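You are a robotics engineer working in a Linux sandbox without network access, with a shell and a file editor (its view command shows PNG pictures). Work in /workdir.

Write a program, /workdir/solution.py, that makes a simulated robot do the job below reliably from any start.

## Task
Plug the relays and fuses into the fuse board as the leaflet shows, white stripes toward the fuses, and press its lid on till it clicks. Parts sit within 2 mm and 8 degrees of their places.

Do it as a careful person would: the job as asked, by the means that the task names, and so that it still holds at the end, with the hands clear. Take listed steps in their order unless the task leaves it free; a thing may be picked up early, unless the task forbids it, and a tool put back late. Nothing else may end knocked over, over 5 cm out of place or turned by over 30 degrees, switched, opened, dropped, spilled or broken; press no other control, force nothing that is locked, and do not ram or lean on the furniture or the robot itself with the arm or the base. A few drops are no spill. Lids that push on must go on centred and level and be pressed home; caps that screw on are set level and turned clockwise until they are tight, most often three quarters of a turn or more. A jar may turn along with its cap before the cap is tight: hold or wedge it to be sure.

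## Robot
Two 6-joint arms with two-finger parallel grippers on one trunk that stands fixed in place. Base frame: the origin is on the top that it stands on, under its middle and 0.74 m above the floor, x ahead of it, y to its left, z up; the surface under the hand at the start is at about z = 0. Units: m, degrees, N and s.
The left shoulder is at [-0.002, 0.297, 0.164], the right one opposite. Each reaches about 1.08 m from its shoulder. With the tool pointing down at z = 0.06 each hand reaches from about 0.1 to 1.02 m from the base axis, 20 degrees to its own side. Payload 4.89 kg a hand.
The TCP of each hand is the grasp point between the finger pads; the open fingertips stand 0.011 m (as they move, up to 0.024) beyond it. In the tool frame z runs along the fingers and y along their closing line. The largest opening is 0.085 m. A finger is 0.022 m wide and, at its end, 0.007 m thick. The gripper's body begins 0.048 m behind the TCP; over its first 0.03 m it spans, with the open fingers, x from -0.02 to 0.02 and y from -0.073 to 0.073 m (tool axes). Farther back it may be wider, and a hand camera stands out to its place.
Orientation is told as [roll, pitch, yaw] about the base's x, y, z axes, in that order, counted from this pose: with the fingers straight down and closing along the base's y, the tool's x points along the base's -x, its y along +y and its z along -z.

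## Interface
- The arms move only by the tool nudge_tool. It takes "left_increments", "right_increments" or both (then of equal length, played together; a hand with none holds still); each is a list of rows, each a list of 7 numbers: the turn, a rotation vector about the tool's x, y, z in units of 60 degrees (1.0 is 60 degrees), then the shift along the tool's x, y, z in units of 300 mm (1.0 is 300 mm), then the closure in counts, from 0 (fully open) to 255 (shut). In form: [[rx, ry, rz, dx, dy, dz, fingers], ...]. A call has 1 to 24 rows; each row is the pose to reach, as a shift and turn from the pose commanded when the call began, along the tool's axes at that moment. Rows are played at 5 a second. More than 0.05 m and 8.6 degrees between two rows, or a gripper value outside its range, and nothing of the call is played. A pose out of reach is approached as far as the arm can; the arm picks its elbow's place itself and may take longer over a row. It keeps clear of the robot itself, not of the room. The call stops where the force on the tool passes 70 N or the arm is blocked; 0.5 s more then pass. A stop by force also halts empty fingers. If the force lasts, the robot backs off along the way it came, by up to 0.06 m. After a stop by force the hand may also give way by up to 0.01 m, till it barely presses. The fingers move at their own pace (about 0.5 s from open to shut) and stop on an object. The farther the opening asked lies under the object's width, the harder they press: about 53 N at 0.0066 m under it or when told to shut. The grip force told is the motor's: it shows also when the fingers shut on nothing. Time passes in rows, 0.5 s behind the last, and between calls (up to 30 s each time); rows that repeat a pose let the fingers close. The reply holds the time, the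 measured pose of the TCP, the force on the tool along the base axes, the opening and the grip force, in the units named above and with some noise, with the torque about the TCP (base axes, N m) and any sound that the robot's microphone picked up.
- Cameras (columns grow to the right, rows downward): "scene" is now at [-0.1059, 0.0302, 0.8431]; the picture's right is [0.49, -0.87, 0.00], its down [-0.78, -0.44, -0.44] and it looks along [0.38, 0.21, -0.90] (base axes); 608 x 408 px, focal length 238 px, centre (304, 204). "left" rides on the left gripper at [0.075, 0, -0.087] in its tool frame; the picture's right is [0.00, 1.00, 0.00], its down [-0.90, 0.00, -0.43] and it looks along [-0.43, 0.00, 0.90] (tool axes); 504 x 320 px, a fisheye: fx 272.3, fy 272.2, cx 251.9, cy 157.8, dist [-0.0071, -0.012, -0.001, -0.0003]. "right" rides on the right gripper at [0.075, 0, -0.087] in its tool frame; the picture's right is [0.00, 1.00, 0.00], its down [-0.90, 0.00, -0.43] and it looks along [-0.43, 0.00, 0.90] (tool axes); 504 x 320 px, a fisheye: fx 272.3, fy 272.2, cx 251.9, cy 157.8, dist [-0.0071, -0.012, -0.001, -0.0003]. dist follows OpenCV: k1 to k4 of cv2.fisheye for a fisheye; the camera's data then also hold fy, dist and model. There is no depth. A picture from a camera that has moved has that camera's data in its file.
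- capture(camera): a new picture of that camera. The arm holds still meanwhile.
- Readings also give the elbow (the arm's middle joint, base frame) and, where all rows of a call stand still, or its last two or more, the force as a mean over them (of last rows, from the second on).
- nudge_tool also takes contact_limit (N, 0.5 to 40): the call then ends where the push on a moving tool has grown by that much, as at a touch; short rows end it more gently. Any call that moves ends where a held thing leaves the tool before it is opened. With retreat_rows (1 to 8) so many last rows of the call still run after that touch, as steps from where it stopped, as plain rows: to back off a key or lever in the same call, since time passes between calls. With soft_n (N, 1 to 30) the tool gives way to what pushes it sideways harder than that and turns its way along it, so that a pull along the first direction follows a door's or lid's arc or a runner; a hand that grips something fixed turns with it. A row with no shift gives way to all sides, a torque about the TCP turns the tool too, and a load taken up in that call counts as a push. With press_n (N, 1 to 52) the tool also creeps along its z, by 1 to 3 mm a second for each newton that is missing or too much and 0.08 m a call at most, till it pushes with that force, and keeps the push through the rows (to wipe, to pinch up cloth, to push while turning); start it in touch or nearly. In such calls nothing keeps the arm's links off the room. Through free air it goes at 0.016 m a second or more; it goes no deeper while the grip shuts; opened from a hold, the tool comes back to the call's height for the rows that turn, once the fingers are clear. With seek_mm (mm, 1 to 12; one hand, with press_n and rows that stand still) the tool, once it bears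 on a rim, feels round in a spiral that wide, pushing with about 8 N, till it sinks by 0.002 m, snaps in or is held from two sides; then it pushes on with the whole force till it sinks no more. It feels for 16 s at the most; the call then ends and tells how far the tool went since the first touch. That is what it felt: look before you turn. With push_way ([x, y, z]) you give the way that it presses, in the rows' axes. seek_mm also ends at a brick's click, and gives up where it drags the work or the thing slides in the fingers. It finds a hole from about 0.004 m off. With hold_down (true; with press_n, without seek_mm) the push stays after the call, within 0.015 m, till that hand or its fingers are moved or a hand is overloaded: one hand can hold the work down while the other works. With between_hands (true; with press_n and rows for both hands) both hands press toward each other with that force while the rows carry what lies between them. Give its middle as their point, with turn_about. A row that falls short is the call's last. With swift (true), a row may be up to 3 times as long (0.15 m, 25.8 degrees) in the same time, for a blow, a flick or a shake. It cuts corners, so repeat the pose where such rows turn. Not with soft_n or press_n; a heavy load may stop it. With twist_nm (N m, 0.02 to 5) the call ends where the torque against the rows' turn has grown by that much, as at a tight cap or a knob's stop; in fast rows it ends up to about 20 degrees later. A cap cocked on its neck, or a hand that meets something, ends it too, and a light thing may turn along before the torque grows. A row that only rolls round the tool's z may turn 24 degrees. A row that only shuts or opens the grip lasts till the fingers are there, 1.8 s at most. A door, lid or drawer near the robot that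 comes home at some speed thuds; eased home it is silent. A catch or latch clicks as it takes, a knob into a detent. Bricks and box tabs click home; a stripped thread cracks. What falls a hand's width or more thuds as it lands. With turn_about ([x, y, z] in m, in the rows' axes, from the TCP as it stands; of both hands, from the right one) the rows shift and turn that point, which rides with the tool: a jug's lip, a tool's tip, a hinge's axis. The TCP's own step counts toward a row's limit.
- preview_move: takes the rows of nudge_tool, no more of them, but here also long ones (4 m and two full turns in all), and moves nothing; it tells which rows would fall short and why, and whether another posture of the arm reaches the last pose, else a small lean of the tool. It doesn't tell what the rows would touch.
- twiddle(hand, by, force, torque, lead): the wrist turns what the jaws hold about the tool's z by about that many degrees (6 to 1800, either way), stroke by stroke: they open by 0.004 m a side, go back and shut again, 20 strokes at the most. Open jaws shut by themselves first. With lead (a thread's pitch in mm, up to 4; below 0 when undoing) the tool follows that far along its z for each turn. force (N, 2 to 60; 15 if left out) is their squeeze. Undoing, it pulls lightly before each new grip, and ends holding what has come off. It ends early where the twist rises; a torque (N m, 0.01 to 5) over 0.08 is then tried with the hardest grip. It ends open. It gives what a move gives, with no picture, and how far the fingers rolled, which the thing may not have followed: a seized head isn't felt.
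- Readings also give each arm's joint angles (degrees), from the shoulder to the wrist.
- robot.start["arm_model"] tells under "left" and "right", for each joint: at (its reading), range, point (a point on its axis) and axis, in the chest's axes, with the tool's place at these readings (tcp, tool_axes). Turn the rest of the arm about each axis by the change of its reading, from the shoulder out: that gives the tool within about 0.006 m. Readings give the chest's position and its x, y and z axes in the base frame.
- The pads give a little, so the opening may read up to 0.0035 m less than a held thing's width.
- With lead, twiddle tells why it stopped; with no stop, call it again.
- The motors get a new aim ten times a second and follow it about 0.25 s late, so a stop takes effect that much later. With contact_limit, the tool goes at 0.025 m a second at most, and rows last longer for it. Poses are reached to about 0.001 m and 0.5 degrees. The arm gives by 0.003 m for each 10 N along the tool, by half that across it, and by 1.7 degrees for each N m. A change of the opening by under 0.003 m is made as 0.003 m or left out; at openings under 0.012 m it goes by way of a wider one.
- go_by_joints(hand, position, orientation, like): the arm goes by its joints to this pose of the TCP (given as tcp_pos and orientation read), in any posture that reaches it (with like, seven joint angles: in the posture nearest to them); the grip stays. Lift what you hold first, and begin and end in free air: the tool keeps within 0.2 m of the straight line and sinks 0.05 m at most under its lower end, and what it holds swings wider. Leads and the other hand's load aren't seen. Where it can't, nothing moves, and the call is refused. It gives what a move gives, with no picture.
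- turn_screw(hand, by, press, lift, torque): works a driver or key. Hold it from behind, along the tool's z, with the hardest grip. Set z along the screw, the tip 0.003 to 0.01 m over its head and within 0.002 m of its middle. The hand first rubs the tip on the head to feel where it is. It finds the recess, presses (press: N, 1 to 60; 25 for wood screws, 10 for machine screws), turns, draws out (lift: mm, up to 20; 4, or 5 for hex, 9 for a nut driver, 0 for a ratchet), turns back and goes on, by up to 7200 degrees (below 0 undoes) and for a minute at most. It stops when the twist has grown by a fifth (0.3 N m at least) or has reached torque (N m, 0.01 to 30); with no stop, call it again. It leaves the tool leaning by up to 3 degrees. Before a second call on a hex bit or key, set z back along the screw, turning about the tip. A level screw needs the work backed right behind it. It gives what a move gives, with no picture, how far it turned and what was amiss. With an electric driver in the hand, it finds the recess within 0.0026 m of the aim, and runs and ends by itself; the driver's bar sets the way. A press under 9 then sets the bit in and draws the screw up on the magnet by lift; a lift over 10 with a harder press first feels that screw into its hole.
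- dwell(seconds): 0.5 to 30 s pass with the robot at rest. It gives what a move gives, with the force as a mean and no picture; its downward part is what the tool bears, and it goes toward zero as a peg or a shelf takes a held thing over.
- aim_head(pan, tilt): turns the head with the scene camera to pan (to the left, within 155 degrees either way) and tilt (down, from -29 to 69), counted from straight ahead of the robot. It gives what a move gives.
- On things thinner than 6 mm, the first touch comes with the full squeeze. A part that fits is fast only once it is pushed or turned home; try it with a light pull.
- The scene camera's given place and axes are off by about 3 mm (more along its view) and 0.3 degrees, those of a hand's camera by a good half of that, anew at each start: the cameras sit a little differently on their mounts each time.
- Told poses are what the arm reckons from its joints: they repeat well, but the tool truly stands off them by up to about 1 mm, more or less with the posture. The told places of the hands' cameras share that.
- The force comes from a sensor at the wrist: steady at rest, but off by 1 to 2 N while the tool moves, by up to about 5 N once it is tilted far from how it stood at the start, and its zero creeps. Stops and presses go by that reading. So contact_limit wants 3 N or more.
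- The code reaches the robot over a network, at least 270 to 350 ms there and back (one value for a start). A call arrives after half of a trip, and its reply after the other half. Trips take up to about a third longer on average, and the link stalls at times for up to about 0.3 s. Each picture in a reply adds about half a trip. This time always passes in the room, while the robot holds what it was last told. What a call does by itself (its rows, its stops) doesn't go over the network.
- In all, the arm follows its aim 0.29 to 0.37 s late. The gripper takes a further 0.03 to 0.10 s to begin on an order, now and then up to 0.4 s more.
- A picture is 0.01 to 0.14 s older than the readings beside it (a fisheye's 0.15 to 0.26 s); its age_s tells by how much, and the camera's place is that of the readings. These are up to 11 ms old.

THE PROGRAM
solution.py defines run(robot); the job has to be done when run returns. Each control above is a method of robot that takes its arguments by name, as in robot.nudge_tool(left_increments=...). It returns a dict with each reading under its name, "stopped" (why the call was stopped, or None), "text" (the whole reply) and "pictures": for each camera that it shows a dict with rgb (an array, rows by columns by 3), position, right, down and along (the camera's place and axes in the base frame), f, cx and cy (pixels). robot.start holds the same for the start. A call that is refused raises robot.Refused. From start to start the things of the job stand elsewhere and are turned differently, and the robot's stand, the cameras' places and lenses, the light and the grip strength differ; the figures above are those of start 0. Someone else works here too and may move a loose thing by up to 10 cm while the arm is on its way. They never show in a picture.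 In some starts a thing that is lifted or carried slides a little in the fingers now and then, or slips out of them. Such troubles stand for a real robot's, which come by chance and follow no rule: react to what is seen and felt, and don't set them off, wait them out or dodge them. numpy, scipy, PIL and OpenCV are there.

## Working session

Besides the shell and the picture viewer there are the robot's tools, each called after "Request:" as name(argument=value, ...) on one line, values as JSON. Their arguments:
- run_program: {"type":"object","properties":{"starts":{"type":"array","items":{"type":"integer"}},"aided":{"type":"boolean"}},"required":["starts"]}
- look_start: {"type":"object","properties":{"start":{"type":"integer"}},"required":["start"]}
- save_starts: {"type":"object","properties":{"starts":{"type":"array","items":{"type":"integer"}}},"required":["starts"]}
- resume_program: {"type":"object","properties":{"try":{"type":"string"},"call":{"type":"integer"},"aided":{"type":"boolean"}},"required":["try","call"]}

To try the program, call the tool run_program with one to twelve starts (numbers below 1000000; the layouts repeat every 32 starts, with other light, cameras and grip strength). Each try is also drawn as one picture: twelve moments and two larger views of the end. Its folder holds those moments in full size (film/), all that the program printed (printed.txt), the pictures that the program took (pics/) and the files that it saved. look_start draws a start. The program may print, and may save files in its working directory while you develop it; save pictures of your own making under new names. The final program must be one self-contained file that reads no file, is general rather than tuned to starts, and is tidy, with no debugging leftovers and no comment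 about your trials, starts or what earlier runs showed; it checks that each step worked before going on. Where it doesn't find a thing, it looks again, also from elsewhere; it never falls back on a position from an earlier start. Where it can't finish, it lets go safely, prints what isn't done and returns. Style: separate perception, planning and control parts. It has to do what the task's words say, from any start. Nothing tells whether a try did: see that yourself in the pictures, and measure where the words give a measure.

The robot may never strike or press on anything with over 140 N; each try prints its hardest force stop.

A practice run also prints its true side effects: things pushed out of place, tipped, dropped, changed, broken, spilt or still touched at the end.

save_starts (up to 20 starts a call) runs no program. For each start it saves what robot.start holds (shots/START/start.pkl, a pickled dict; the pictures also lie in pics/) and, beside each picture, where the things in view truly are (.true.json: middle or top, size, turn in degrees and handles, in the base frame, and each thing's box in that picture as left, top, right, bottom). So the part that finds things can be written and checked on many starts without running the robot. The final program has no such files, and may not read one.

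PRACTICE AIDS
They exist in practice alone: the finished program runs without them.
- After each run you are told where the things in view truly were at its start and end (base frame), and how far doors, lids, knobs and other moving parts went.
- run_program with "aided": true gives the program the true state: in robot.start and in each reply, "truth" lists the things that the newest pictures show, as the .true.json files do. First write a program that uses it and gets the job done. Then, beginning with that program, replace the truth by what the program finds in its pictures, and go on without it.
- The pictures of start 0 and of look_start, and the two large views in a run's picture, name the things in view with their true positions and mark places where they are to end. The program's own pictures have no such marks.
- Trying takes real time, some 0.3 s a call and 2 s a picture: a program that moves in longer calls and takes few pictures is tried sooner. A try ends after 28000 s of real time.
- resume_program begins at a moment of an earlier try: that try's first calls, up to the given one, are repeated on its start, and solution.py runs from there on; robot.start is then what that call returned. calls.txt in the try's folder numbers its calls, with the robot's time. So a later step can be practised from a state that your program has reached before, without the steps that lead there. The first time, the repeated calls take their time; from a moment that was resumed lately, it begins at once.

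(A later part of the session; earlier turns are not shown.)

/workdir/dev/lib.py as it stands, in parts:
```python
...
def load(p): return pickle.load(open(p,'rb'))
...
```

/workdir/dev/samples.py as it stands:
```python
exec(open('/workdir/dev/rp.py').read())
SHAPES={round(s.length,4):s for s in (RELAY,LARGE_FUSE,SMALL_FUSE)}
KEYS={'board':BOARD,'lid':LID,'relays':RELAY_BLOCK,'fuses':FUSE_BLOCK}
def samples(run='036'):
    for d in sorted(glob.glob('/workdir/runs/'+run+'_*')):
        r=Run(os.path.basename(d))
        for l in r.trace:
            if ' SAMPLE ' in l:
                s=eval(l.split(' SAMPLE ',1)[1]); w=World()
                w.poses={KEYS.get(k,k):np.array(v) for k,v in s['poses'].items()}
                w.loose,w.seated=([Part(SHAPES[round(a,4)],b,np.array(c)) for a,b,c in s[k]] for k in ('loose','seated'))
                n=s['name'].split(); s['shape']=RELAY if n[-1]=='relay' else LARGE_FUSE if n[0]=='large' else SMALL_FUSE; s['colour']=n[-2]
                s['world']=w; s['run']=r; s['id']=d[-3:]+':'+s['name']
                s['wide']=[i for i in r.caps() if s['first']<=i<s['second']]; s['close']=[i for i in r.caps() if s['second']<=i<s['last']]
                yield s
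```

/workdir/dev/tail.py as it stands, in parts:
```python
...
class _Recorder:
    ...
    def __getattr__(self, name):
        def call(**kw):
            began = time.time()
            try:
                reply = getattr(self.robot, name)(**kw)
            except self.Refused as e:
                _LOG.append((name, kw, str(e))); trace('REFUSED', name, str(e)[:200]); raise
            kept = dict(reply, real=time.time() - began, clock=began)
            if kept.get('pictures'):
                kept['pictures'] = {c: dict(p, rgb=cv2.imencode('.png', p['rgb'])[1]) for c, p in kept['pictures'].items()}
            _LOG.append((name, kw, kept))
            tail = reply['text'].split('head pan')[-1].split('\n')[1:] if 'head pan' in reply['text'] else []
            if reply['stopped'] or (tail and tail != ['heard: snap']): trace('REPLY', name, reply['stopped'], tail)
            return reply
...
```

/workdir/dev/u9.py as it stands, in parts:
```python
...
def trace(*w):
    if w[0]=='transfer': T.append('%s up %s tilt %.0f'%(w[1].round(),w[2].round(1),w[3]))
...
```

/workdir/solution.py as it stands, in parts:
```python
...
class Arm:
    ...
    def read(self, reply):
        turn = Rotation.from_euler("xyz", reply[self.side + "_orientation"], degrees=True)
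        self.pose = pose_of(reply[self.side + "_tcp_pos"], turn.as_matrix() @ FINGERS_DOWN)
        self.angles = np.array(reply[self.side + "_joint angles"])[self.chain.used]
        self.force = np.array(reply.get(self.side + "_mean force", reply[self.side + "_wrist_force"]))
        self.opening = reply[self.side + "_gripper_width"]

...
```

Request:
run_program(starts=[119,120,121,122], aided=true)

```text
start 119: the program ran to its end; ended at 4390 s after 1844 calls; force stops 2, the hardest at 70 N; side effects: none; picture: runs/037_start119/film.png
truly, at the start (base frame, m): large blue fuse middle [0.193, -0.281, 0.022], turned -96.0 degrees; large yellow fuse middle [0.256, -0.25, 0.022], turned -96.0 degrees; large red fuse middle [0.201, -0.206, 0.022], turned -96.0 degrees; large green fuse middle [0.248, -0.325, 0.022], turned -96.0 degrees; large orange fuse middle [0.197, -0.244, 0.022], turned -96.0 degrees; small yellow fuse middle [0.252, -0.288, 0.021], turned -96.0 degrees; small red fuse middle [0.189, -0.319, 0.021], turned -96.0 degrees; small blue fuse middle [0.26, -0.212, 0.021], turned -96.0 degrees; black relay middle [0.015, 0.208, 0.026], turned -102.0 degrees; grey relay middle [0.087, 0.254, 0.026], turned -102.0 degrees; black relay middle [0.074, 0.195, 0.026], turned -102.0 degrees; clear lid middle [0.25, 0.287, 0.032], turned -76.0 degrees; fuse board leaflet middle [0.466, -0.034, 0.133], turned -97.0 degrees; fuse block middle [0.225, -0.266, 0.009], turned -96.0 degrees
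truly, at the end (base frame, m): large blue fuse middle [0.157, 0.072, 0.044], turned 90.0 degrees; large yellow fuse middle [0.188, -0.025, 0.044], turned 4.0 degrees; large red fuse middle [0.157, 0.026, 0.044], turned -90.0 degrees; large green fuse middle [0.157, 0.003, 0.045], turned -90.0 degrees; large orange fuse middle [0.191, -0.243, 0.022], turned 12.0 degrees; small yellow fuse middle [0.176, -0.127, 0.005], turned 90.0 degrees; small red fuse middle [0.057, -0.212, 0.04], turned -177.0 degrees; small blue fuse middle [0.157, -0.079, 0.043], turned -90.0 degrees; black relay middle [0.207, 0.066, 0.048], turned -90.0 degrees; grey relay middle [0.207, 0.022, 0.048], turned -90.0 degrees; green relay middle [0.06, -0.21, 0.019], turned 89.0 degrees; black relay middle [0.207, -0.066, 0.048], turned -90.0 degrees; clear lid middle [0.25, 0.287, 0.032], turned -76.0 degrees
Not done: the PUMP relay (it is nowhere to be seen).
Not done: the large 40 A fuse (the arm can't get a grip on it where it fell).
Not done: the large 20 A fuse (the arm can't get a grip on it where it fell).
Not done: the small 10 A fuse (the left arm did not get there: it fell short).
Not done: the small 20 A fuse (the arm can't get a grip on it where it fell).
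Not done: the lid (parts are missing under it).

start 120: the program ran to its end; ended at 3506 s after 1692 calls; force stops 0; side effects: none; picture: runs/037_start120/film.png
truly, at the start (base frame, m): large blue fuse middle [0.159, -0.276, 0.022], turned -66.0 degrees; large yellow fuse middle [0.198, -0.216, 0.022], turned -66.0 degrees; large red fuse middle [0.127, -0.206, 0.022], turned -66.0 degrees; large green fuse middle [0.229, -0.286, 0.022], turned -66.0 degrees; large orange fuse middle [0.143, -0.241, 0.022], turned -66.0 degrees; small yellow fuse middle [0.213, -0.251, 0.021], turned -66.0 degrees; small red fuse middle [0.174, -0.31, 0.021], turned -66.0 degrees; small blue fuse middle [0.182, -0.182, 0.021], turned -66.0 degrees; black relay middle [0.015, 0.097, 0.026], turned -92.0 degrees; grey relay middle [0.077, 0.155, 0.026], turned -92.0 degrees; green relay middle [0.017, 0.157, 0.026], turned -92.0 degrees; black relay middle [0.075, 0.095, 0.026], turned -92.0 degrees; clear lid middle [0.238, 0.275, 0.032], turned -92.0 degrees; fuse board leaflet middle [0.504, 0.08, 0.133], turned -86.0 degrees; fuse block middle [0.178, -0.246, 0.009], turned -66.0 degrees
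truly, at the end (base frame, m): large blue fuse middle [0.157, 0.072, 0.045], turned -90.0 degrees; large yellow fuse middle [0.157, 0.049, 0.045], turned 90.0 degrees; large red fuse middle [0.157, 0.026, 0.045], turned -90.0 degrees; large green fuse middle [0.157, 0.003, 0.045], turned 90.0 degrees; large orange fuse middle [0.244, -0.288, 0.022], turned 116.0 degrees; small yellow fuse middle [0.157, -0.041, 0.043], turned -90.0 degrees; small red fuse middle [0.157, -0.06, 0.043], turned -90.0 degrees; small blue fuse middle [0.157, -0.079, 0.043], turned -90.0 degrees; black relay middle [0.207, 0.066, 0.048], turned -90.0 degrees; grey relay middle [0.207, 0.022, 0.048], turned -90.0 degrees; green relay middle [0.207, -0.022, 0.048], turned -90.0 degrees; black relay middle [0.207, -0.066, 0.048], turned -90.0 degrees; clear lid middle [0.238, 0.275, 0.032], turned -92.0 degrees
Not done: the large 40 A fuse (the arm can't get a grip on it where it fell).
Not done: the lid (parts are missing under it).

start 121: the program ran to its end; ended at 4054 s after 1825 calls; force stops 0; side effects: none; picture: runs/037_start121/film.png
truly, at the start (base frame, m): large blue fuse middle [0.08, -0.25, 0.022], turned -67.0 degrees; large yellow fuse middle [0.121, -0.191, 0.022], turned -67.0 degrees; large red fuse middle [0.051, -0.179, 0.022], turned -67.0 degrees; large green fuse middle [0.15, -0.262, 0.022], turned -67.0 degrees; large orange fuse middle [0.066, -0.214, 0.022], turned -67.0 degrees; small yellow fuse middle [0.136, -0.227, 0.021], turned -67.0 degrees; small red fuse middle [0.095, -0.285, 0.021], turned -67.0 degrees; small blue fuse middle [0.107, -0.156, 0.021], turned -67.0 degrees; black relay middle [0.024, 0.235, 0.026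], turned -109.0 degrees; grey relay middle [0.1, 0.273, 0.026], turned -109.0 degrees; black relay middle [0.081, 0.216, 0.026], turned -109.0 degrees; clear lid middle [0.249, 0.236, 0.032], turned -93.0 degrees; fuse board leaflet middle [0.443, 0.098, 0.133], turned -86.0 degrees; fuse block middle [0.101, -0.221, 0.009], turned -67.0 degrees
truly, at the end (base frame, m): large blue fuse middle [0.157, 0.072, 0.045], turned -90.0 degrees; large yellow fuse middle [0.157, 0.049, 0.045], turned -90.0 degrees; large red fuse middle [0.157, 0.026, 0.045], turned -90.0 degrees; large green fuse middle [0.157, 0.003, 0.044], turned 90.0 degrees; large orange fuse middle [0.157, -0.02, 0.045], turned 90.0 degrees; small yellow fuse middle [0.344, -0.21, 0.003], turned 0.0 degrees; black relay middle [0.207, 0.066, 0.048], turned -90.0 degrees; grey relay middle [0.144, 0.217, 0.019], turned -103.0 degrees; green relay middle [0.219, 0.13, 0.024], turned 22.0 degrees; black relay middle [0.026, 0.073, 0.014], turned -15.0 degrees; clear lid middle [0.25, 0.246, 0.032], turned -94.0 degrees
Not done: the FAN relay (it is nowhere to be seen).
Not done: the PUMP relay (the arm can't get a grip on it where it fell).
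Not done: the HORN relay (it is nowhere to be seen).
Not done: the small 20 A fuse (the left arm did not get there: stopped in row 4 (left hand): the arm was blocked (forearm on something outside); the commanded pose is now the measured one).
Not done: the lid (parts are missing under it).

start 122: the program ran to its end; ended at 3994 s after 1715 calls; force stops 0; side effects: none; picture: runs/037_start122/film.png
truly, at the start (base frame, m): large blue fuse middle [0.181, -0.265, 0.022], turned -70.0 degrees; large yellow fuse middle [0.224, -0.209, 0.022], turned -70.0 degrees; large red fuse middle [0.154, -0.194, 0.022], turned -70.0 degrees; large green fuse middle [0.25, -0.28, 0.022], turned -70.0 degrees; large orange fuse middle [0.167, -0.23, 0.022], turned -70.0 degrees; small yellow fuse middle [0.237, -0.244, 0.021], turned -70.0 degrees; small red fuse middle [0.194, -0.301, 0.021], turned -70.0 degrees; small blue fuse middle [0.21, -0.173, 0.021], turned -70.0 degrees; black relay middle [0.008, 0.098, 0.026], turned -99.0 degrees; grey relay middle [0.077, 0.148, 0.026], turned -99.0 degrees; green relay middle [0.018, 0.157, 0.026], turned -99.0 degrees; black relay middle [0.068, 0.089, 0.026], turned -99.0 degrees; clear lid middle [0.29, 0.287, 0.032], turned -73.0 degrees; fuse board leaflet middle [0.401, -0.073, 0.133], turned -91.0 degrees; fuse block middle [0.202, -0.237, 0.009], turned -70.0 degrees
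truly, at the end (base frame, m): large blue fuse middle [0.214, -0.128, 0.007], turned -76.0 degrees; large yellow fuse middle [0.291, -0.062, 0.01], turned -1.0 degrees; large red fuse middle [0.157, 0.026, 0.044], turned -90.0 degrees; large green fuse middle [0.173, -0.141, 0.004], turned 34.0 degrees; large orange fuse middle [0.157, -0.02, 0.044], turned -90.0 degrees; small yellow fuse middle [0.157, -0.041, 0.043], turned -90.0 degrees; small red fuse middle [0.157, -0.06, 0.043], turned -90.0 degrees; small blue fuse middle [0.157, -0.079, 0.043], turned 90.0 degrees; black relay middle [0.092, 0.038, 0.019], turned -134.0 degrees; grey relay middle [0.207, 0.022, 0.048], turned -90.0 degrees; green relay middle [0.207, -0.022, 0.048], turned -90.0 degrees; black relay middle [0.207, 0.066, 0.048], turned -90.0 degrees; clear lid middle [0.29, 0.287, 0.032], turned -73.0 degrees
Not done: the HORN relay (it is nowhere to be seen).
Not done: the large 30 A fuse (the arm can't get a grip on it where it fell).
Not done: the large 20 A fuse (the arm can't get a grip on it where it fell).
Not done: the large 60 A fuse (the arm can't get a grip on it where it fell).
Not done: the lid (parts are missing under it).
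```

```bash
cd /workdir; cat > dev/e2erep.sh <<'EOF'
#!/bin/sh
cd /workdir/runs
for d in $1*; do echo "== $d"; grep -E "INJECT|TROUBLE|SEATED.* [1-9]$|lies|transfer|REPLY|Traceback|Error|^real" $d/trace.txt | grep -v "TROUBLE injected" | cut -c1-${2:-150}; done
EOF
chmod +x dev/e2erep.sh; dev/e2erep.sh 037_start119; dev/e2erep.sh 037_start120
```

```text
== 037_start119
[75] INJECT drop green 0.0280 0.353 4 [0.11 0.2  0.14]
[140] lies [ 11.48 225.93  32.  ] [-0. -1.  0.]
[152] transfer [340. 127.  16.] [ 0. -1.  0.] 0.0000
[184] lies [340.13 139.41  14.  ] [-0. -1.  0.]
[190] transfer [  60. -210.   13.] [0. 0. 1.] 45.000
[226] lies [  60.   -210.34   19.64] [ 0. -0.  1.]
[248] TROUBLE it does not click home
[296] TROUBLE it is nowhere to be seen
[339] TROUBLE it is nowhere to be seen
[372] TROUBLE it is nowhere to be seen
[425] INJECT drop orange 0.0292 0.510 3 [ 0.19 -0.17  0.14]
[479] lies [ 180.12 -247.58   22.45] [ 0. -1.  0.]
[483] TROUBLE the arm can't get a grip on it where it fell
[535] lies [ 180.39 -248.1    22.45] [-0. -1. -0.]
[539] TROUBLE the arm can't get a grip on it where it fell
[597] lies [ 180.15 -247.69   22.45] [ 0. -1.  0.]
[601] TROUBLE the arm can't get a grip on it where it fell
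[650] lies [ 180.17 -247.51   22.45] [ 0. -1.  0.]
[654] TROUBLE the arm can't get a grip on it where it fell
[710] INJECT drop yellow 0.0292 0.874 7 [ 0.19 -0.03  0.15]
[763] lies [184.9  -30.11  44.45] [-0.  1.  0.]
[767] TROUBLE the arm can't get a grip on it where it fell
[819] lies [185.26 -30.24  44.45] [-0.  1.  0.]
[823] TROUBLE the arm can't get a grip on it where it fell
[881] lies [184.9  -30.15  44.45] [ 0. -1.  0.]
[885] TROUBLE the arm can't get a grip on it where it fell
[934] lies [185.16 -30.17  44.45] [0. 1. 0.]
[938] TROUBLE the arm can't get a grip on it where it fell
[959] INJECT drop blue 0.0292 0.673 8 [ 0.19 -0.05  0.16]
[1012] lies [161.36 -65.75  44.45] [-0. -1. -0.]
[1084] transfer [  70.8  -210.      6.45] [ 0. -1.  0.] 30.000
[1096] TROUBLE the left arm did not get there: it fell short
[1097] TROUBLE the left arm did not get there: it fell short
[1098] REPLY nudge_tool stopped in row 4 (left hand): the force on the tool changed by as much as was asked; the commanded pose now lies on the row's 
[1157] lies [  57.99 -210.52   41.13] [-0. -1.  0.]
[1159] transfer [ 192.78 -281.76   20.  ] [0. 0. 1.] 45.001
[1203] SEATED large 60 A fuse 3
[1231] INJECT drop red 0.0191 0.488 4 [ 0.19 -0.23  0.13]
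[1284] lies [ 228.02 -222.74   20.55] [0. 1. 0.]
[1327] transfer [  54.   -210.      4.55] [0. 1. 0.] 0.0000
[1340] REPLY nudge_tool stopped in row 19 (left hand): the force on the tool passed its limit at 70 N (the readings are from after the stop); the comm
[1340] TROUBLE the left arm did not get there: stopped in row 19 (left hand): the force on the tool passed its limit at 70 N (the readings are from af
[1341] REPLY nudge_tool None ['stops so far: 1, the hardest at 70 N']
[1343] REPLY nudge_tool None ['stops so far: 1, the hardest at 70 N']
[1344] REPLY nudge_tool None ['stops so far: 1, the hardest at 70 N']
[1346] REPLY nudge_tool None ['stops so far: 1, the hardest at 70 N']
[1347] REPLY nudge_tool None ['stops so far: 1, the hardest at 70 N']
[1348] REPLY nudge_tool None ['stops so far: 1, the hardest at 70 N']
[1349] REPLY nudge_tool None ['stops so far: 1, the hardest at 70 N']
[1350] REPLY nudge_tool None ['stops so far: 1, the hardest at 70 N']
[1351] REPLY nudge_tool None ['stops so far: 1, the hardest at 70 N']
[1352] REPLY nudge_tool None ['stops so far: 1, the hardest at 70 N']
[1354] REPLY nudge_tool None ['stops so far: 1, the hardest at 70 N']
[1355] REPLY nudge_tool None ['stops so far: 1, the hardest at 70 N']
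[1356] REPLY aim_head None ['stops so far: 1, the hardest at 70 N']
[1358] REPLY nudge_tool None ['stops so far: 1, the hardest at 70 N']
[1360] REPLY nudge_tool None ['stops so far: 1, the hardest at 70 N']
[1363] REPLY nudge_tool None ['stops so far: 1, the hardest at 70 N']
[1366] REPLY nudge_tool None ['stops so far: 1, the hardest at 70 N']
[1367] REPLY nudge_tool None ['stops so far: 1, the hardest at 70 N']
[1368] REPLY nudge_tool None ['stops so far: 1, the hardest at 70 N']
[1369] REPLY nudge_tool None ['stops so far: 1, the hardest at 70 N']
[1371] REPLY nudge_tool None ['stops so far: 1, the hardest at 70 N']
[1374] REPLY nudge_tool None ['stops so far: 1, the hardest at 70 N']
[1377] REPLY nudge_tool None ['stops so far: 1, the hardest at 70 N']
[1380] REPLY nudge_tool None ['stops so far: 1, the hardest at 70 N']
[1383] REPLY nudge_tool None ['stops so far: 1, the hardest at 70 N']
[1386] REPLY nudge_tool None ['stops so far: 1, the hardest at 70 N']
[1389] REPLY nudge_tool None ['stops so far: 1, the hardest at 70 N']
[1392] REPLY nudge_tool None ['stops so far: 1, the hardest at 70 N']
[1395] REPLY nudge_tool None ['stops so far: 1, the hardest at 70 N']
[1398] REPLY nudge_tool None ['stops so far: 1, the hardest at 70 N']
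[1401] REPLY nudge_tool None ['stops so far: 1, the hardest at 70 N']
[1404] REPLY nudge_tool None ['stops so far: 1, the hardest at 70 N']
[1405] lies [ 227.79 -222.77   20.55] [-0.  1.  0.]
[1448] transfer [  54.   -210.      4.55] [0. 1. 0.] 0.0000
[1450] REPLY nudge_tool None ['stops so far: 1, the hardest at 70 N']
[1451] REPLY nudge_tool None ['stops so far: 1, the hardest at 70 N']
[1453] REPLY nudge_tool None ['stops so far: 1, the hardest at 70 N']
[1454] REPLY nudge_tool None ['stops so far: 1, the hardest at 70 N']
[1455] REPLY nudge_tool None ['stops so far: 1, the hardest at 70 N']
[1456] REPLY nudge_tool None ['stops so far: 1, the hardest at 70 N']
[1457] REPLY nudge_tool None ['stops so far: 1, the hardest at 70 N']
[1459] REPLY nudge_tool None ['stops so far: 1, the hardest at 70 N']
[1460] REPLY nudge_tool stopped in row 19 (left hand): the force on the tool passed its limit at 70 N (the readings are from after the stop); the comm
[1460] TROUBLE the left arm did not get there: stopped in row 19 (left hand): the force on the tool passed its limit at 70 N (the readings are from af
[1461] REPLY nudge_tool None ['stops so far: 2, the hardest at 70 N']
[1463] REPLY nudge_tool None ['stops so far: 2, the hardest at 70 N']
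[1464] REPLY nudge_tool None ['stops so far: 2, the hardest at 70 N']
[1466] REPLY nudge_tool None ['stops so far: 2, the hardest at 70 N']
[1467] REPLY nudge_tool None ['stops so far: 2, the hardest at 70 N']
[1468] REPLY nudge_tool None ['stops so far: 2, the hardest at 70 N']
[1469] REPLY nudge_tool None ['stops so far: 2, the hardest at 70 N']
[1470] REPLY nudge_tool None ['stops so far: 2, the hardest at 70 N']
[1471] REPLY nudge_tool None ['stops so far: 2, the hardest at 70 N']
[1472] REPLY nudge_tool None ['stops so far: 2, the hardest at 70 N']
[1473] REPLY nudge_tool None ['stops so far: 2, the hardest at 70 N']
[1475] REPLY nudge_tool None ['stops so far: 2, the hardest at 70 N']
[1478] REPLY nudge_tool None ['stops so far: 2, the hardest at 70 N']
[1479] REPLY nudge_tool None ['stops so far: 2, the hardest at 70 N']
[1480] REPLY nudge_tool None ['stops so far: 2, the hardest at 70 N']
[1482] REPLY nudge_tool None ['stops so far: 2, the hardest at 70 N']
[1485] REPLY nudge_tool None ['stops so far: 2, the hardest at 70 N']
[1488] REPLY nudge_tool None ['stops so far: 2, the hardest at 70 N']
[1489] REPLY nudge_tool None ['stops so far: 2, the hardest at 70 N']
[1490] REPLY nudge_tool None ['stops so far: 2, the hardest at 70 N']
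[1492] REPLY nudge_tool None ['stops so far: 2, the hardest at 70 N']
[1493] REPLY nudge_tool None ['stops so far: 2, the hardest at 70 N']
[1496] REPLY nudge_tool None ['stops so far: 2, the hardest at 70 N']
[1499] REPLY nudge_tool None ['stops so far: 2, the hardest at 70 N']
[1502] REPLY nudge_tool None ['stops so far: 2, the hardest at 70 N']
[1505] REPLY nudge_tool None ['stops so far: 2, the hardest at 70 N']
[1508] REPLY nudge_tool None ['stops so far: 2, the hardest at 70 N']
[1511] REPLY nudge_tool None ['stops so far: 2, the hardest at 70 N']
[1514] REPLY nudge_tool None ['stops so far: 2, the hardest at 70 N']
[1517] REPLY nudge_tool None ['stops so far: 2, the hardest at 70 N']
[1520] REPLY nudge_tool None ['stops so far: 2, the hardest at 70 N']
[1523] REPLY nudge_tool None ['stops so far: 2, the hardest at 70 N']
[1526] REPLY nudge_tool None ['stops so far: 2, the hardest at 70 N']
[1527] lies [ 227.71 -223.01   20.55] [-0.  1. -0.]
[1570] transfer [  54.   -210.      4.55] [0. 1. 0.] 0.0000
[1572] REPLY nudge_tool None ['stops so far: 2, the hardest at 70 N']
[1573] REPLY nudge_tool None ['stops so far: 2, the hardest at 70 N']
[1575] REPLY nudge_tool None ['stops so far: 2, the hardest at 70 N']
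[1576] REPLY nudge_tool None ['stops so far: 2, the hardest at 70 N']
[1577] REPLY nudge_tool None ['stops so far: 2, the hardest at 70 N']
[1578] REPLY nudge_tool None ['stops so far: 2, the hardest at 70 N']
[1579] REPLY nudge_tool None ['stops so far: 2, the hardest at 70 N']
[1581] REPLY nudge_tool None ['stops so far: 2, the hardest at 70 N']
[1582] REPLY nudge_tool None ['stops so far: 2, the hardest at 70 N']
[1582] TROUBLE the left arm did not get there: it fell short
[1583] REPLY nudge_tool None ['stops so far: 2, the hardest at 70 N']
[1583] TROUBLE the left arm did not get there: it fell short
[1584] REPLY nudge_tool None ['stops so far: 2, the hardest at 70 N']
[1585] REPLY nudge_tool None ['stops so far: 2, the hardest at 70 N']
[1586] REPLY nudge_tool None ['stops so far: 2, the hardest at 70 N']
[1588] REPLY nudge_tool None ['stops so far: 2, the hardest at 70 N']
[1589] REPLY nudge_tool None ['stops so far: 2, the hardest at 70 N']
[1590] REPLY nudge_tool None ['stops so far: 2, the hardest at 70 N']
[1591] REPLY aim_head None ['stops so far: 2, the hardest at 70 N']
[1593] REPLY nudge_tool None ['stops so far: 2, the hardest at 70 N']
[1594] REPLY nudge_tool None ['stops so far: 2, the hardest at 70 N']
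[1596] REPLY nudge_tool None ['stops so far: 2, the hardest at 70 N']
[1599] REPLY nudge_tool None ['stops so far: 2, the hardest at 70 N']
[1602] REPLY nudge_tool None ['stops so far: 2, the hardest at 70 N']
[1603] REPLY nudge_tool None ['stops so far: 2, the hardest at 70 N']
[1605] REPLY nudge_tool None ['stops so far: 2, the hardest at 70 N']
[1606] REPLY nudge_tool None ['stops so far: 2, the hardest at 70 N']
[1607] REPLY nudge_tool None ['stops so far: 2, the hardest at 70 N']
[1609] REPLY nudge_tool None ['heard: thud', 'stops so far: 2, the hardest at 70 N']
[1609] INJECT drop yellow 0.0191 0.849 7 [ 0.19 -0.11  0.13]
[1610] REPLY nudge_tool None ['stops so far: 2, the hardest at 70 N']
[1611] REPLY nudge_tool None ['stops so far: 2, the hardest at 70 N']
[1613] REPLY nudge_tool None ['stops so far: 2, the hardest at 70 N']
[1614] REPLY nudge_tool None ['stops so far: 2, the hardest at 70 N']
[1615] REPLY aim_head None ['stops so far: 2, the hardest at 70 N']
[1617] REPLY nudge_tool None ['stops so far: 2, the hardest at 70 N']
[1619] REPLY nudge_tool None ['stops so far: 2, the hardest at 70 N']
[1622] REPLY nudge_tool None ['stops so far: 2, the hardest at 70 N']
[1625] REPLY nudge_tool None ['stops so far: 2, the hardest at 70 N']
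[1626] REPLY nudge_tool None ['stops so far: 2, the hardest at 70 N']
[1627] REPLY nudge_tool None ['stops so far: 2, the hardest at 70 N']
[1628] REPLY nudge_tool None ['stops so far: 2, the hardest at 70 N']
[1630] REPLY nudge_tool None ['stops so far: 2, the hardest at 70 N']
[1633] REPLY nudge_tool None ['stops so far: 2, the hardest at 70 N']
[1636] REPLY nudge_tool None ['stops so far: 2, the hardest at 70 N']
[1639] REPLY nudge_tool None ['stops so far: 2, the hardest at 70 N']
[1642] REPLY nudge_tool None ['stops so far: 2, the hardest at 70 N']
[1645] REPLY nudge_tool None ['stops so far: 2, the hardest at 70 N']
[1648] REPLY nudge_tool None ['stops so far: 2, the hardest at 70 N']
[1651] REPLY nudge_tool None ['stops so far: 2, the hardest at 70 N']
[1654] REPLY nudge_tool None ['stops so far: 2, the hardest at 70 N']
[1657] REPLY nudge_tool None ['stops so far: 2, the hardest at 70 N']
[1660] REPLY nudge_tool None ['stops so far: 2, the hardest at 70 N']
[1663] REPLY nudge_tool None ['stops so far: 2, the hardest at 70 N']
[1664] lies [ 178.75 -124.46    5.57] [-0.27 -0.96  0.12]
[1666] REPLY nudge_tool None ['stops so far: 2, the hardest at 70 N']
[1667] REPLY nudge_tool None ['stops so far: 2, the hardest at 70 N']
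[1668] REPLY nudge_tool None ['stops so far: 2, the hardest at 70 N']
[1668] TROUBLE the arm can't get a grip on it where it fell
[1670] REPLY nudge_tool None ['stops so far: 2, the hardest at 70 N']
[1671] REPLY nudge_tool None ['stops so far: 2, the hardest at 70 N']
[1672] REPLY aim_head None ['stops so far: 2, the hardest at 70 N']
[1674] REPLY nudge_tool None ['stops so far: 2, the hardest at 70 N']
[1676] REPLY nudge_tool None ['stops so far: 2, the hardest at 70 N']
[1679] REPLY nudge_tool None ['stops so far: 2, the hardest at 70 N']
[1682] REPLY nudge_tool None ['stops so far: 2, the hardest at 70 N']
[1683] REPLY nudge_tool None ['stops so far: 2, the hardest at 70 N']
[1684] REPLY nudge_tool None ['stops so far: 2, the hardest at 70 N']
[1686] REPLY nudge_tool None ['stops so far: 2, the hardest at 70 N']
[1689] REPLY nudge_tool None ['stops so far: 2, the hardest at 70 N']
[1692] REPLY nudge_tool None ['stops so far: 2, the hardest at 70 N']
[1695] REPLY nudge_tool None ['stops so far: 2, the hardest at 70 N']
[1698] REPLY nudge_tool None ['stops so far: 2, the hardest at 70 N']
[1701] REPLY nudge_tool None ['stops so far: 2, the hardest at 70 N']
[1704] REPLY nudge_tool None ['stops so far: 2, the hardest at 70 N']
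[1707] REPLY nudge_tool None ['stops so far: 2, the hardest at 70 N']
[1710] REPLY nudge_tool None ['stops so far: 2, the hardest at 70 N']
[1713] REPLY nudge_tool None ['stops so far: 2, the hardest at 70 N']
[1716] REPLY nudge_tool None ['stops so far: 2, the hardest at 70 N']
[1719] REPLY nudge_tool None ['stops so far: 2, the hardest at 70 N']
[1720] lies [ 178.66 -124.49    4.8 ] [-0.27 -0.95  0.12]
[1722] REPLY nudge_tool None ['stops so far: 2, the hardest at 70 N']
[1723] REPLY nudge_tool None ['stops so far: 2, the hardest at 70 N']
[1724] REPLY nudge_tool None ['stops so far: 2, the hardest at 70 N']
[1724] TROUBLE the arm can't get a grip on it where it fell
[1726] REPLY nudge_tool None ['stops so far: 2, the hardest at 70 N']
[1727] REPLY nudge_tool None ['stops so far: 2, the hardest at 70 N']
[1728] REPLY nudge_tool None ['stops so far: 2, the hardest at 70 N']
[1730] REPLY nudge_tool None ['stops so far: 2, the hardest at 70 N']
[1733] REPLY nudge_tool None ['stops so far: 2, the hardest at 70 N']
[1734] REPLY nudge_tool None ['stops so far: 2, the hardest at 70 N']
[1735] REPLY nudge_tool None ['stops so far: 2, the hardest at 70 N']
[1737] REPLY nudge_tool None ['stops so far: 2, the hardest at 70 N']
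[1740] REPLY nudge_tool None ['stops so far: 2, the hardest at 70 N']
[1743] REPLY nudge_tool None ['stops so far: 2, the hardest at 70 N']
[1744] REPLY nudge_tool None ['stops so far: 2, the hardest at 70 N']
[1745] REPLY nudge_tool None ['stops so far: 2, the hardest at 70 N']
[1747] REPLY nudge_tool None ['stops so far: 2, the hardest at 70 N']
[1748] REPLY nudge_tool None ['stops so far: 2, the hardest at 70 N']
[1751] REPLY nudge_tool None ['stops so far: 2, the hardest at 70 N']
[1754] REPLY nudge_tool None ['stops so far: 2, the hardest at 70 N']
[1757] REPLY nudge_tool None ['stops so far: 2, the hardest at 70 N']
[1760] REPLY nudge_tool None ['stops so far: 2, the hardest at 70 N']
[1763] REPLY nudge_tool None ['stops so far: 2, the hardest at 70 N']
[1766] REPLY nudge_tool None ['stops so far: 2, the hardest at 70 N']
[1769] REPLY nudge_tool None ['stops so far: 2, the hardest at 70 N']
[1772] REPLY nudge_tool None ['stops so far: 2, the hardest at 70 N']
[1775] REPLY nudge_tool None ['stops so far: 2, the hardest at 70 N']
[1778] REPLY nudge_tool None ['stops so far: 2, the hardest at 70 N']
[1781] REPLY nudge_tool None ['stops so far: 2, the hardest at 70 N']
[1782] lies [ 178.56 -124.79    4.15] [-0.27 -0.96  0.12]
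[1784] REPLY nudge_tool None ['stops so far: 2, the hardest at 70 N']
[1785] REPLY nudge_tool None ['stops so far: 2, the hardest at 70 N']
[1786] REPLY nudge_tool None ['stops so far: 2, the hardest at 70 N']
[1786] TROUBLE the arm can't get a grip on it where it fell
[1788] REPLY nudge_tool None ['stops so far: 2, the hardest at 70 N']
[1791] REPLY nudge_tool None ['stops so far: 2, the hardest at 70 N']
[1794] REPLY nudge_tool None ['stops so far: 2, the hardest at 70 N']
[1797] REPLY nudge_tool None ['stops so far: 2, the hardest at 70 N']
[1798] REPLY nudge_tool None ['stops so far: 2, the hardest at 70 N']
[1799] REPLY nudge_tool None ['stops so far: 2, the hardest at 70 N']
[1801] REPLY nudge_tool None ['stops so far: 2, the hardest at 70 N']
[1804] REPLY nudge_tool None ['stops so far: 2, the hardest at 70 N']
[1807] REPLY nudge_tool None ['stops so far: 2, the hardest at 70 N']
[1810] REPLY nudge_tool None ['stops so far: 2, the hardest at 70 N']
[1813] REPLY nudge_tool None ['stops so far: 2, the hardest at 70 N']
[1816] REPLY nudge_tool None ['stops so far: 2, the hardest at 70 N']
[1819] REPLY nudge_tool None ['stops so far: 2, the hardest at 70 N']
[1822] REPLY nudge_tool None ['stops so far: 2, the hardest at 70 N']
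[1825] REPLY nudge_tool None ['stops so far: 2, the hardest at 70 N']
[1828] REPLY nudge_tool None ['stops so far: 2, the hardest at 70 N']
[1831] REPLY nudge_tool None ['stops so far: 2, the hardest at 70 N']
[1834] REPLY nudge_tool None ['stops so far: 2, the hardest at 70 N']
[1835] lies [ 178.66 -124.49    4.83] [-0.28 -0.95  0.13]
[1837] REPLY nudge_tool None ['stops so far: 2, the hardest at 70 N']
[1838] REPLY nudge_tool None ['stops so far: 2, the hardest at 70 N']
[1839] REPLY nudge_tool None ['stops so far: 2, the hardest at 70 N']
[1839] TROUBLE the arm can't get a grip on it where it fell
[1841] REPLY nudge_tool None ['stops so far: 2, the hardest at 70 N']
[1842] REPLY nudge_tool None ['stops so far: 2, the hardest at 70 N']
[1843] REPLY aim_head None ['stops so far: 2, the hardest at 70 N']
real 11942 s
== 037_start120
[89] INJECT drop green 0.0280 0.913 8 [0.19 0.01 0.13]
[169] TROUBLE it is nowhere to be seen
[223] lies [165.33  41.17  64.  ] [ 0. -0.  1.]
[242] SEATED PUMP relay 2
[282] INJECT drop orange 0.0292 0.294 2 [ 0.15 -0.21  0.13]
[331] lies [ 167.82 -224.29   22.45] [ 0.  1. -0.]
[335] TROUBLE the arm can't get a grip on it where it fell
[383] lies [ 167.87 -224.27   22.45] [-0.  1. -0.]
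[387] TROUBLE the arm can't get a grip on it where it fell
[436] lies [ 167.61 -224.2    22.45] [ 0.  1. -0.]
[440] TROUBLE the arm can't get a grip on it where it fell
[490] lies [ 167.87 -224.2    22.45] [-0.  1. -0.]
[494] TROUBLE the arm can't get a grip on it where it fell
[515] INJECT drop green 0.0292 0.359 3 [ 0.22 -0.22  0.14]
[564] lies [ 216.57 -230.86   25.47] [0. 1. 0.]
[571] transfer [ 340.   -199.2     6.45] [0. 1. 0.] 30.000
[604] lies [ 340.15 -212.84    4.45] [0. 1. 0.]
[607] transfer [ 228.84 -285.64   20.  ] [-0. -0.  1.] 45.001
[624] REPLY nudge_tool stopped in row 2 (left hand): it sank and bears again, or is held from two sides; the commanded pose is now the measured one ['
[654] SEATED large 30 A fuse 1
[680] REPLY nudge_tool stopped in row 3 (left hand): the force on the tool changed by as much as was asked; the commanded pose now lies on the row's l
[680] TROUBLE the left arm did not get there: stopped in row 3 (left hand): the force on the tool changed by as much as was asked; the commanded pose 
[737] lies [ 200.48 -215.6    28.8 ] [ 0. -0. -1.]
[766] transfer [ 340.   -150.8     6.45] [0. 1. 0.] 60.000
[777] INJECT drop yellow 0.0292 0.456 7 [ 0.28 -0.23  0.06]
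[828] lies [ 270.23 -223.      4.45] [-0.  1. -0.]
[830] transfer [ 200.45 -215.31   20.  ] [-0.  0.  1.] 44.999
[860] REPLY nudge_tool stopped in row 3 (left hand): the force on the tool changed by as much as was asked; the commanded pose now lies on the row's l
[860] TROUBLE the left arm did not get there: stopped in row 3 (left hand): the force on the tool changed by as much as was asked; the commanded pose 
[914] lies [ 200.68 -216.27   28.8 ] [-0.  0. -1.]
[918] transfer [ 340.   -199.2     6.45] [0. 1. 0.] 45.000
[948] lies [ 339.75 -209.26    4.45] [ 0. -1. -0.]
[951] transfer [ 200.8  -215.44   20.  ] [-0. -0.  1.] 44.999
[968] TROUBLE it does not find its way in
[1034] lies [ 339.93 -209.73    4.45] [-0.  1. -0.]
[1037] transfer [ 283.99 -267.52   20.  ] [-0. -0.  1.] 45.001
[1081] SEATED large 20 A fuse 4
[1090] INJECT drop blue 0.0292 0.331 3 [ 0.24 -0.26  0.15]
[1224] lies [ 133.41 -318.64    4.45] [ 0. -1. -0.]
[1227] transfer [ 240.67 -323.91   20.  ] [0. 0. 1.] 45.002
[1247] TROUBLE it does not find its way in
[1409] lies [ 133.86 -318.25    4.45] [ 0. -1. -0.]
[1411] transfer [ 241.23 -324.55   20.  ] [-0.  0.  1.] 45.001
[1455] SEATED large 60 A fuse 2
[1464] INJECT drop blue 0.0191 0.360 2 [ 0.25 -0.21  0.12]
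[1513] lies [ 206.13 -168.82    6.  ] [ 0. -0. -1.]
[1573] transfer [340.    -6.     4.55] [0. 1. 0.] 60.000
[1605] lies [340.39  -0.67   2.55] [ 0. -1. -0.]
[1607] transfer [ 271.14 -232.48   20.  ] [0. 0. 1.] 30.001
[1653] SEATED small 15 A fuse 1
real 9960 s
```

```bash
cd /workdir; sed -i 's/grep -v "TROUBLE injected"/grep -v -E "TROUBLE injected|REPLY .* None"/' dev/e2erep.sh; sed -i "s/if reply\['stopped'\] or (tail and tail != \['heard: snap'\])/tail = [l for l in tail if not l.startswith('stops so far')]\n            if reply['stopped'] or (tail and tail != ['heard: snap'])/" dev/tail.py; dev/e2erep.sh 037_start121 110| grep -v "can't get a grip" ; dev/e2erep.sh 037_start122 110 | grep -v "can't get a grip"
```

```text
== 037_start121
[54] INJECT drop grey 0.0280 0.497 4 [0.16 0.18 0.14]
[91] TROUBLE it is nowhere to be seen
[234] TROUBLE it is nowhere to be seen
[276] TROUBLE it is nowhere to be seen
[309] TROUBLE it is nowhere to be seen
[334] INJECT drop green 0.0280 0.824 9 [0.2  0.06 0.15]
[383] lies [213.33 129.74  16.58] [ 0.37 -0.   -0.93]
[395] transfer [ 340. -267.   16.] [1. 0. 0.] 45.000
[401] TROUBLE the right arm did not get there: it fell short
[403] TROUBLE the right arm did not get there: it fell short
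[459] lies [216.67 128.17  18.36] [ 0.11  0.31 -0.94]
[534] lies [216.58 128.34  17.72] [ 0.11  0.32 -0.94]
[560] INJECT drop black 0.0280 0.718 8 [0.19 0.04 0.14]
[601] TROUBLE it is nowhere to be seen
[643] TROUBLE it is nowhere to be seen
[697] TROUBLE it is nowhere to be seen
[740] TROUBLE it is nowhere to be seen
[763] INJECT drop orange 0.0292 0.692 4 [ 0.13 -0.12  0.14]
[816] lies [ 91.72 -69.08  10.8 ] [-0. -0. -1.]
[825] transfer [ 332.36 -272.36   16.6 ] [-1.  0.  0.] 45.000
[855] lies [ 339.72 -280.12   14.6 ] [ 1.  0. -0.]
[858] transfer [  65.75 -214.24   20.  ] [-0. -0.  1.] 60.001
[903] SEATED large 40 A fuse 1
[912] INJECT drop green 0.0292 0.186 1 [ 0.15 -0.26  0.13]
[967] lies [ 150.52 -261.42   28.8 ] [ 0.  0. -1.]
[1118] transfer [240.49 172.4   60.6 ] [-1.  0.  0.] 60.000
[1149] lies [250.06 180.51  54.6 ] [-1.  0.  0.]
[1172] transfer [ 347.64 -287.64   16.6 ] [-1.  0.  0.] 0.0000
[1203] lies [ 340.31 -279.42   14.6 ] [ 1. -0.  0.]
[1205] transfer [ 150.08 -261.46   20.  ] [-0. -0.  1.] 45.000
[1250] SEATED large 30 A fuse 1
[1278] INJECT drop yellow 0.0292 0.842 5 [ 0.16 -0.03  0.14]
[1327] lies [157.51 -48.49  44.45] [-0. -1. -0.]
[1345] transfer [ 347.64 -287.64    6.45] [ 0. -1.  0.] 0.0000
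[1377] lies [ 339.93 -279.9     4.45] [-0. -1. -0.]
[1380] transfer [ 121.12 -191.36   20.  ] [-0. -0.  1.] 44.999
[1424] SEATED large 20 A fuse 1
[1487] INJECT drop yellow 0.0191 0.883 6 [ 0.16 -0.07  0.12]
[1538] lies [ 314.47 -132.85    2.55] [-0.  1. -0.]
[1596] transfer [ 346.   -210.      4.55] [0. 1. 0.] 0.0000
[1627] lies [ 340.87 -209.75    2.55] [-0. -1. -0.]
[1629] transfer [ 135.4  -226.53   20.  ] [0. 0. 1.] 30.001
[1635] REPLY nudge_tool stopped in row 4 (left hand): the arm was blocked (forearm on something outside); the 
[1635] TROUBLE the left arm did not get there: stopped in row 4 (left hand): the arm was blocked (forearm on s
[1687] lies [ 340.9  -209.93    2.55] [ 0.  1. -0.]
[1689] transfer [ 135.54 -226.85   20.  ] [ 0. -0.  1.] 30.001
[1695] REPLY nudge_tool stopped in row 3 (left hand): the arm was blocked (forearm on something outside); the 
[1695] TROUBLE the left arm did not get there: stopped in row 3 (left hand): the arm was blocked (forearm on s
[1744] lies [ 341.11 -209.94    2.55] [-0. -1. -0.]
[1746] transfer [ 135.83 -226.43   20.  ] [0. 0. 1.] 30.000
[1752] REPLY nudge_tool stopped in row 4 (left hand): the arm was blocked (forearm on something outside); the 
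[1752] TROUBLE the left arm did not get there: stopped in row 4 (left hand): the arm was blocked (forearm on s
[1809] lies [ 340.97 -210.17    2.55] [-0. -1. -0.]
[1811] transfer [ 135.6  -226.64   20.  ] [0. 0. 1.] 30.001
[1817] REPLY nudge_tool stopped in row 4 (left hand): the arm was blocked (forearm on something outside); the 
[1817] TROUBLE the left arm did not get there: stopped in row 4 (left hand): the arm was blocked (forearm on s
real 11893 s
== 037_start122
[107] INJECT drop black 0.0280 0.704 6 [0.15 0.01 0.13]
[144] TROUBLE it is nowhere to be seen
[205] TROUBLE it is nowhere to be seen
[260] TROUBLE it is nowhere to be seen
[294] TROUBLE it is nowhere to be seen
[347] INJECT drop green 0.0292 0.892 8 [ 0.17 -0.03  0.14]
[398] lies [ 165.04 -148.39    4.45] [-0.  1. -0.]
[450] lies [ 165.1  -148.29    4.45] [ 0. -1. -0.]
[503] lies [ 165.25 -148.64    4.45] [ 0.  1. -0.]
[556] lies [ 165.21 -148.33    4.45] [-0. -1.  0.]
[581] INJECT drop red 0.0292 0.337 2 [ 0.16 -0.16  0.13]
[630] lies [ 131.21 -135.46    4.45] [ 0. -1.  0.]
[686] transfer [  70.8  -210.      6.45] [ 0. -1.  0.] 0.0000
[718] lies [  62.26 -210.68    4.45] [-0. -1.  0.]
[721] transfer [ 153.67 -194.53   20.  ] [-0. -0.  1.] 44.998
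[764] SEATED large 50 A fuse 1
[773] INJECT drop yellow 0.0292 0.648 5 [ 0.2  -0.08  0.15]
[822] lies [291.04 -68.49  11.09] [-0.  1.  0.]
[874] lies [291.6  -68.33  12.58] [ 0. -1. -0.]
[938] lies [291.71 -68.39  12.73] [ 0.  1. -0.]
[991] lies [290.97 -68.38  10.94] [-0. -1.  0.]
[1017] INJECT drop blue 0.0292 0.482 4 [ 0.2  -0.14  0.16]
[1066] lies [ 217.27 -129.15    4.45] [ 0. -1.  0.]
[1121] lies [ 217.59 -129.63    5.76] [0.18 0.98 0.06]
[1174] lies [ 217.53 -129.32    6.01] [-0.19 -0.98  0.01]
[1227] lies [ 217.69 -129.32    6.1 ] [-0.2  -0.98  0.02]
[1252] INJECT drop blue 0.0191 0.901 3 [ 0.17 -0.11  0.12]
[1303] lies [ 253.38 -138.6     2.55] [ 0.  1. -0.]
[1347] transfer [  55.76 -214.24    4.55] [0. 1. 0.] 0.0000
[1378] lies [  59.55 -210.19    2.55] [ 0.  1. -0.]
[1422] transfer [  55.76 -214.24    4.55] [0. 1. 0.] 0.0000
[1452] lies [  59.49 -210.44    2.55] [-0. -1.  0.]
[1454] transfer [ 210.08 -173.67   20.  ] [0. 0. 1.] 30.002
[1502] SEATED small 15 A fuse 1
[1529] INJECT drop yellow 0.0191 0.392 2 [ 0.23 -0.21  0.12]
[1584] lies [ 237.76 -244.52   24.  ] [ 0.  0. -1.]
[1637] transfer [ 48.99 128.56  22.55] [ 0. -1.  0.] 60.000
[1668] lies [ 42.72 128.06  20.55] [-0.  1. -0.]
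[1670] transfer [ 237.41 -244.88   20.  ] [-0. -0.  1.] 30.002
[1712] SEATED small 20 A fuse 1
real 11249 s
```

```bash
cd /workdir/runs; cp ../final_v3.py ../solution.py; python - <<'EOF'
import glob,re,collections
c=collections.Counter(); n=0
for d in sorted(glob.glob('0[23]*_start*')):
    try: L=open(d+'/trace.txt').read().split('\n')
    except Exception: continue
    if d[:3] in('036','037'): continue
    step=None; ev=[]
    if any('INJECT' in l for l in L): continue
    n+=1
    for l in L:
        if ' step ' in l: step=l.split(' step ')[1]
        m=re.match(r'\[\d+\] slide (\S+)',l)
        if m and abs(float(m.group(1)))>1.6: ev.append((step,m.group(1)))
        if 'left the tool' in l and 'REPLY' in l: ev.append((step,'OUT'))
    if ev: print(d,ev)
print(n)
EOF
```

```text
022_start32 [('the START relay', '4.000'), ('the large 50 A fuse', '3.000')]
022_start35 [('the large 20 A fuse', '4.000')]
022_start37 [('the HORN relay', '6.500')]
022_start38 [('the FAN relay', '3.500'), ('the small 10 A fuse', '2.000')]
022_start45 [('the large 40 A fuse', '4.000')]
023_start51 [('the FAN relay', '2.500')]
023_start65 [('the large 40 A fuse', '4.500')]
023_start66 [('the HORN relay', '3.500'), ('the lid', '2.500')]
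023_start67 [('the HORN relay', '3.000'), ('the lid', '9.500')]
023_start68 [('the lid', '2.500')]
024_start72 [('the START relay', '2.500'), ('the large 30 A fuse', '2.000'), ('the large 60 A fuse', '3.500')]
024_start73 [('the large 40 A fuse', '4.500')]
027_start101 [('the small 20 A fuse', '2.000')]
027_start79 [('the large 40 A fuse', '2.500')]
027_start80 [('the HORN relay', '2.500'), ('the large 30 A fuse', '2.000')]
027_start82 [('the FAN relay', '3.000'), ('the PUMP relay', '2.000'), ('the large 20 A fuse', '2.500'), ('the small 15 A fuse', '2.500'), ('the lid', 'OUT'), ('the lid', '-2.000')]
027_start83 [('the FAN relay', '2.500')]
027_start96 [('the FAN relay', '2.000'), ('the large 40 A fuse', '3.500'), ('the large 50 A fuse', '3.000')]
027_start97 [('the large 30 A fuse', '3.500')]
027_start98 [('the PUMP relay', '2.000')]
028_start105 [('the large 50 A fuse', '2.000'), ('the lid', '3.000')]
028_start107 [('the FAN relay', '4.000'), ('the large 60 A fuse', '2.000')]
028_start111 [('the PUMP relay', '4.000'), ('the large 20 A fuse', '2.000')]
028_start83 [('the FAN relay', '3.500'), ('the small 20 A fuse', '2.500')]
58
```

```bash
cd /workdir; cat > dev/u15.py <<'EOF'
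exec(open('/workdir/dev/lib.py').read())
import collections
for d in sorted(glob.glob('/workdir/runs/037_*')):
    start,log=load(d+'/log.pkl'); T=collections.Counter(); N=collections.Counter(); last=None; gaps=collections.Counter()
    for i,(n,k,r) in enumerate(log):
        if not isinstance(r,dict): continue
        T[n]+=r['real']; N[n]+=1
        if last: gaps[last[0]+'>'+n]+=r['clock']-last[1]
        last=(n,r['clock']+r['real'])
    print(d[-3:],{k:(N[k],round(v)) for k,v in T.items()},{k:round(v) for k,v in gaps.items() if v>50})
EOF
python dev/u15.py
```

```text
119 {'nudge_tool': (793, 6382), 'aim_head': (18, 64), 'capture': (380, 1044), 'preview_move': (653, 3026)} {'capture>nudge_tool': 125, 'nudge_tool>preview_move': 71, 'capture>preview_move': 1009, 'preview_move>preview_move': 199}
120 {'nudge_tool': (713, 5444), 'aim_head': (13, 48), 'capture': (320, 763), 'preview_move': (646, 2498)} {'capture>nudge_tool': 112, 'capture>preview_move': 882, 'preview_move>preview_move': 159}
121 {'nudge_tool': (710, 5559), 'aim_head': (16, 59), 'capture': (351, 845), 'preview_move': (748, 3257)} {'capture>nudge_tool': 210, 'capture>preview_move': 1537, 'preview_move>preview_move': 354}
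122 {'nudge_tool': (706, 5426), 'aim_head': (17, 77), 'capture': (376, 937), 'preview_move': (616, 3054)} {'capture>nudge_tool': 132, 'nudge_tool>preview_move': 53, 'capture>preview_move': 1382, 'preview_move>preview_move': 169}
```

```bash
cd /workdir/runs; sed -n '/^\[54\] INJECT/,/^\[234\]/p' 037_start121/trace.txt | grep -E "patch|stray|TROUBLE|free" | cut -c1-80 | head -32; echo; sed -n '/^\[560\] INJECT/,/^\[643\]/p' 037_start121/trace.txt | grep -E "patch|stray|TROUBLE|free" | cut -c1-80; echo;  sed -n '/^\[107\] INJECT/,/^\[205\]/p' 037_start122/trace.txt | grep -E "patch|stray|TROUBLE|free" | cut -c1-80; cat ../dev/u7.py
```

```text
[54] TROUBLE injected
[91] patch [ -5. 370.  14.] 0.633
[91] patch [145. 200.  23.] 0.768
[91] patch [ 80. 310.  32.] 0.649
[91] patch [-15. 395.   4.] 0.746
[91] patch [  5. 345.  32.] 0.581
[91] patch [250. -25.  23.] 0.689
[91] patch [ 90. 335.   4.] 0.723
[91] patch [125. 220.   4.] 0.717
[91] TROUBLE it is nowhere to be seen
[129] patch [20. 40. 23.] 0.880
[129] patch [-5. 40. 14.] 0.974
[129] patch [ 90. 315.  23.] 0.679
[129] patch [145. 200.  23.] 0.875
[129] patch [250. -40.  23.] 1.175
[141] stray 0.926
[141] patch [ 95. 340.   4.] 0.778
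[141] patch [125. 225.   4.] 0.752
[141] patch [-30.  35.   4.] 1.029
[234] stray 1.024

[560] TROUBLE injected
[601] patch [ 40. 345.  32.] 0.621
[601] patch [ 10. 400.   4.] 0.800
[601] patch [150. 100.   4.] 0.994
[601] patch [ 25. 370.  14.] 0.755
[601] patch [ 90. 360.  14.] 0.663
[601] patch [ 55. 325.  56.] 0.498
[601] patch [ 55. 365.   4.] 0.609
[601] patch [240. 225.  56.] 0.634
[601] TROUBLE it is nowhere to be seen
[643] patch [110. 385.  14.] 0.805

[107] TROUBLE injected
[144] patch [205.  50.  56.] 0.964
[144] patch [205. -55.  44.] 0.743
[144] patch [220.   5.  44.] 0.898
[144] patch [ 15. 405.   4.] 0.820
[144] patch [ 20. 380.  23.] 0.915
[144] patch [ 30. 345.  44.] 0.838
[144] patch [ 35. 320.  56.] 0.847
[144] patch [190.   0.  44.] 0.843
[144] TROUBLE it is nowhere to be seen
[180] patch [205.  50.  56.] 1.013
[192] stray 0.883
[192] patch [105. 385.  14.] 0.866
[192] patch [100. 355.  32.] 0.808
[192] patch [105. 410.   4.] 0.748
[192] patch [ 80. 375.   4.] 0.753
[192] patch [ 95. 330.  44.] 0.704
[192] patch [ 75. 345.  23.] 0.718
[192] patch [265. -60.  14.] 1.023
[205] stray 0.695
exec(open('/workdir/dev/samples.py').read())
import time
S=[(n,s) for n,s in enumerate(samples()) if s['truth'] and s['truth']['centre'][2]>0 and n not in (2,4,6,8,20,21,41,44,45)]
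S=S[int(sys.argv[1])::2]; T=[]; res={}
def trace(*w): T.append(' '.join('%.2f'%x if isinstance(x,float) else str(np.round(x,2)) if isinstance(x,np.ndarray) else str(x) for x in w))
for n,s in S:
    t0=time.time(); w=s['world']; t=s['truth']; c=np.array(t['centre']); T.clear()
    scr=[b.grown(-MM) for b in w.obstacles()]
    wide=[s['run'].view(i).behind(scr) for i in s['wide']]; vs=[s['run'].view(i).behind(scr) for i in s['close']]
    out=[]; p=None
    for q in spot_patches(wide,s['shape'],s['colour'],8):
        f=fit_body(wide,s['shape'],s['colour'],q); near=np.linalg.norm(q-c)<0.022
        out.append('%s%.2f'%('*'*int(near),f.score))
        if near and f.pose is not None:
            p=fit_stray(vs,s['shape'],s['colour'],carry(f.pose,s['shape'].middle)); break
    res[n]=None if p is None else p.pose
    e='' if p is None else 'err %s tilt %.0f/%d'%(((carry(p.pose,(0,0,(p.shape.height-p.shape.pins)/2))-c)*1e3).round(1),tilt_of(p.pose),t['tilt'])
    print(n,s['id'],' '.join(out),e,'|',' '.join(T),'| %.0f s'%(time.time()-t0),flush=True)
    pickle.dump(res,open('/tmp/fits%s.pkl'%sys.argv[1],'wb'))
```

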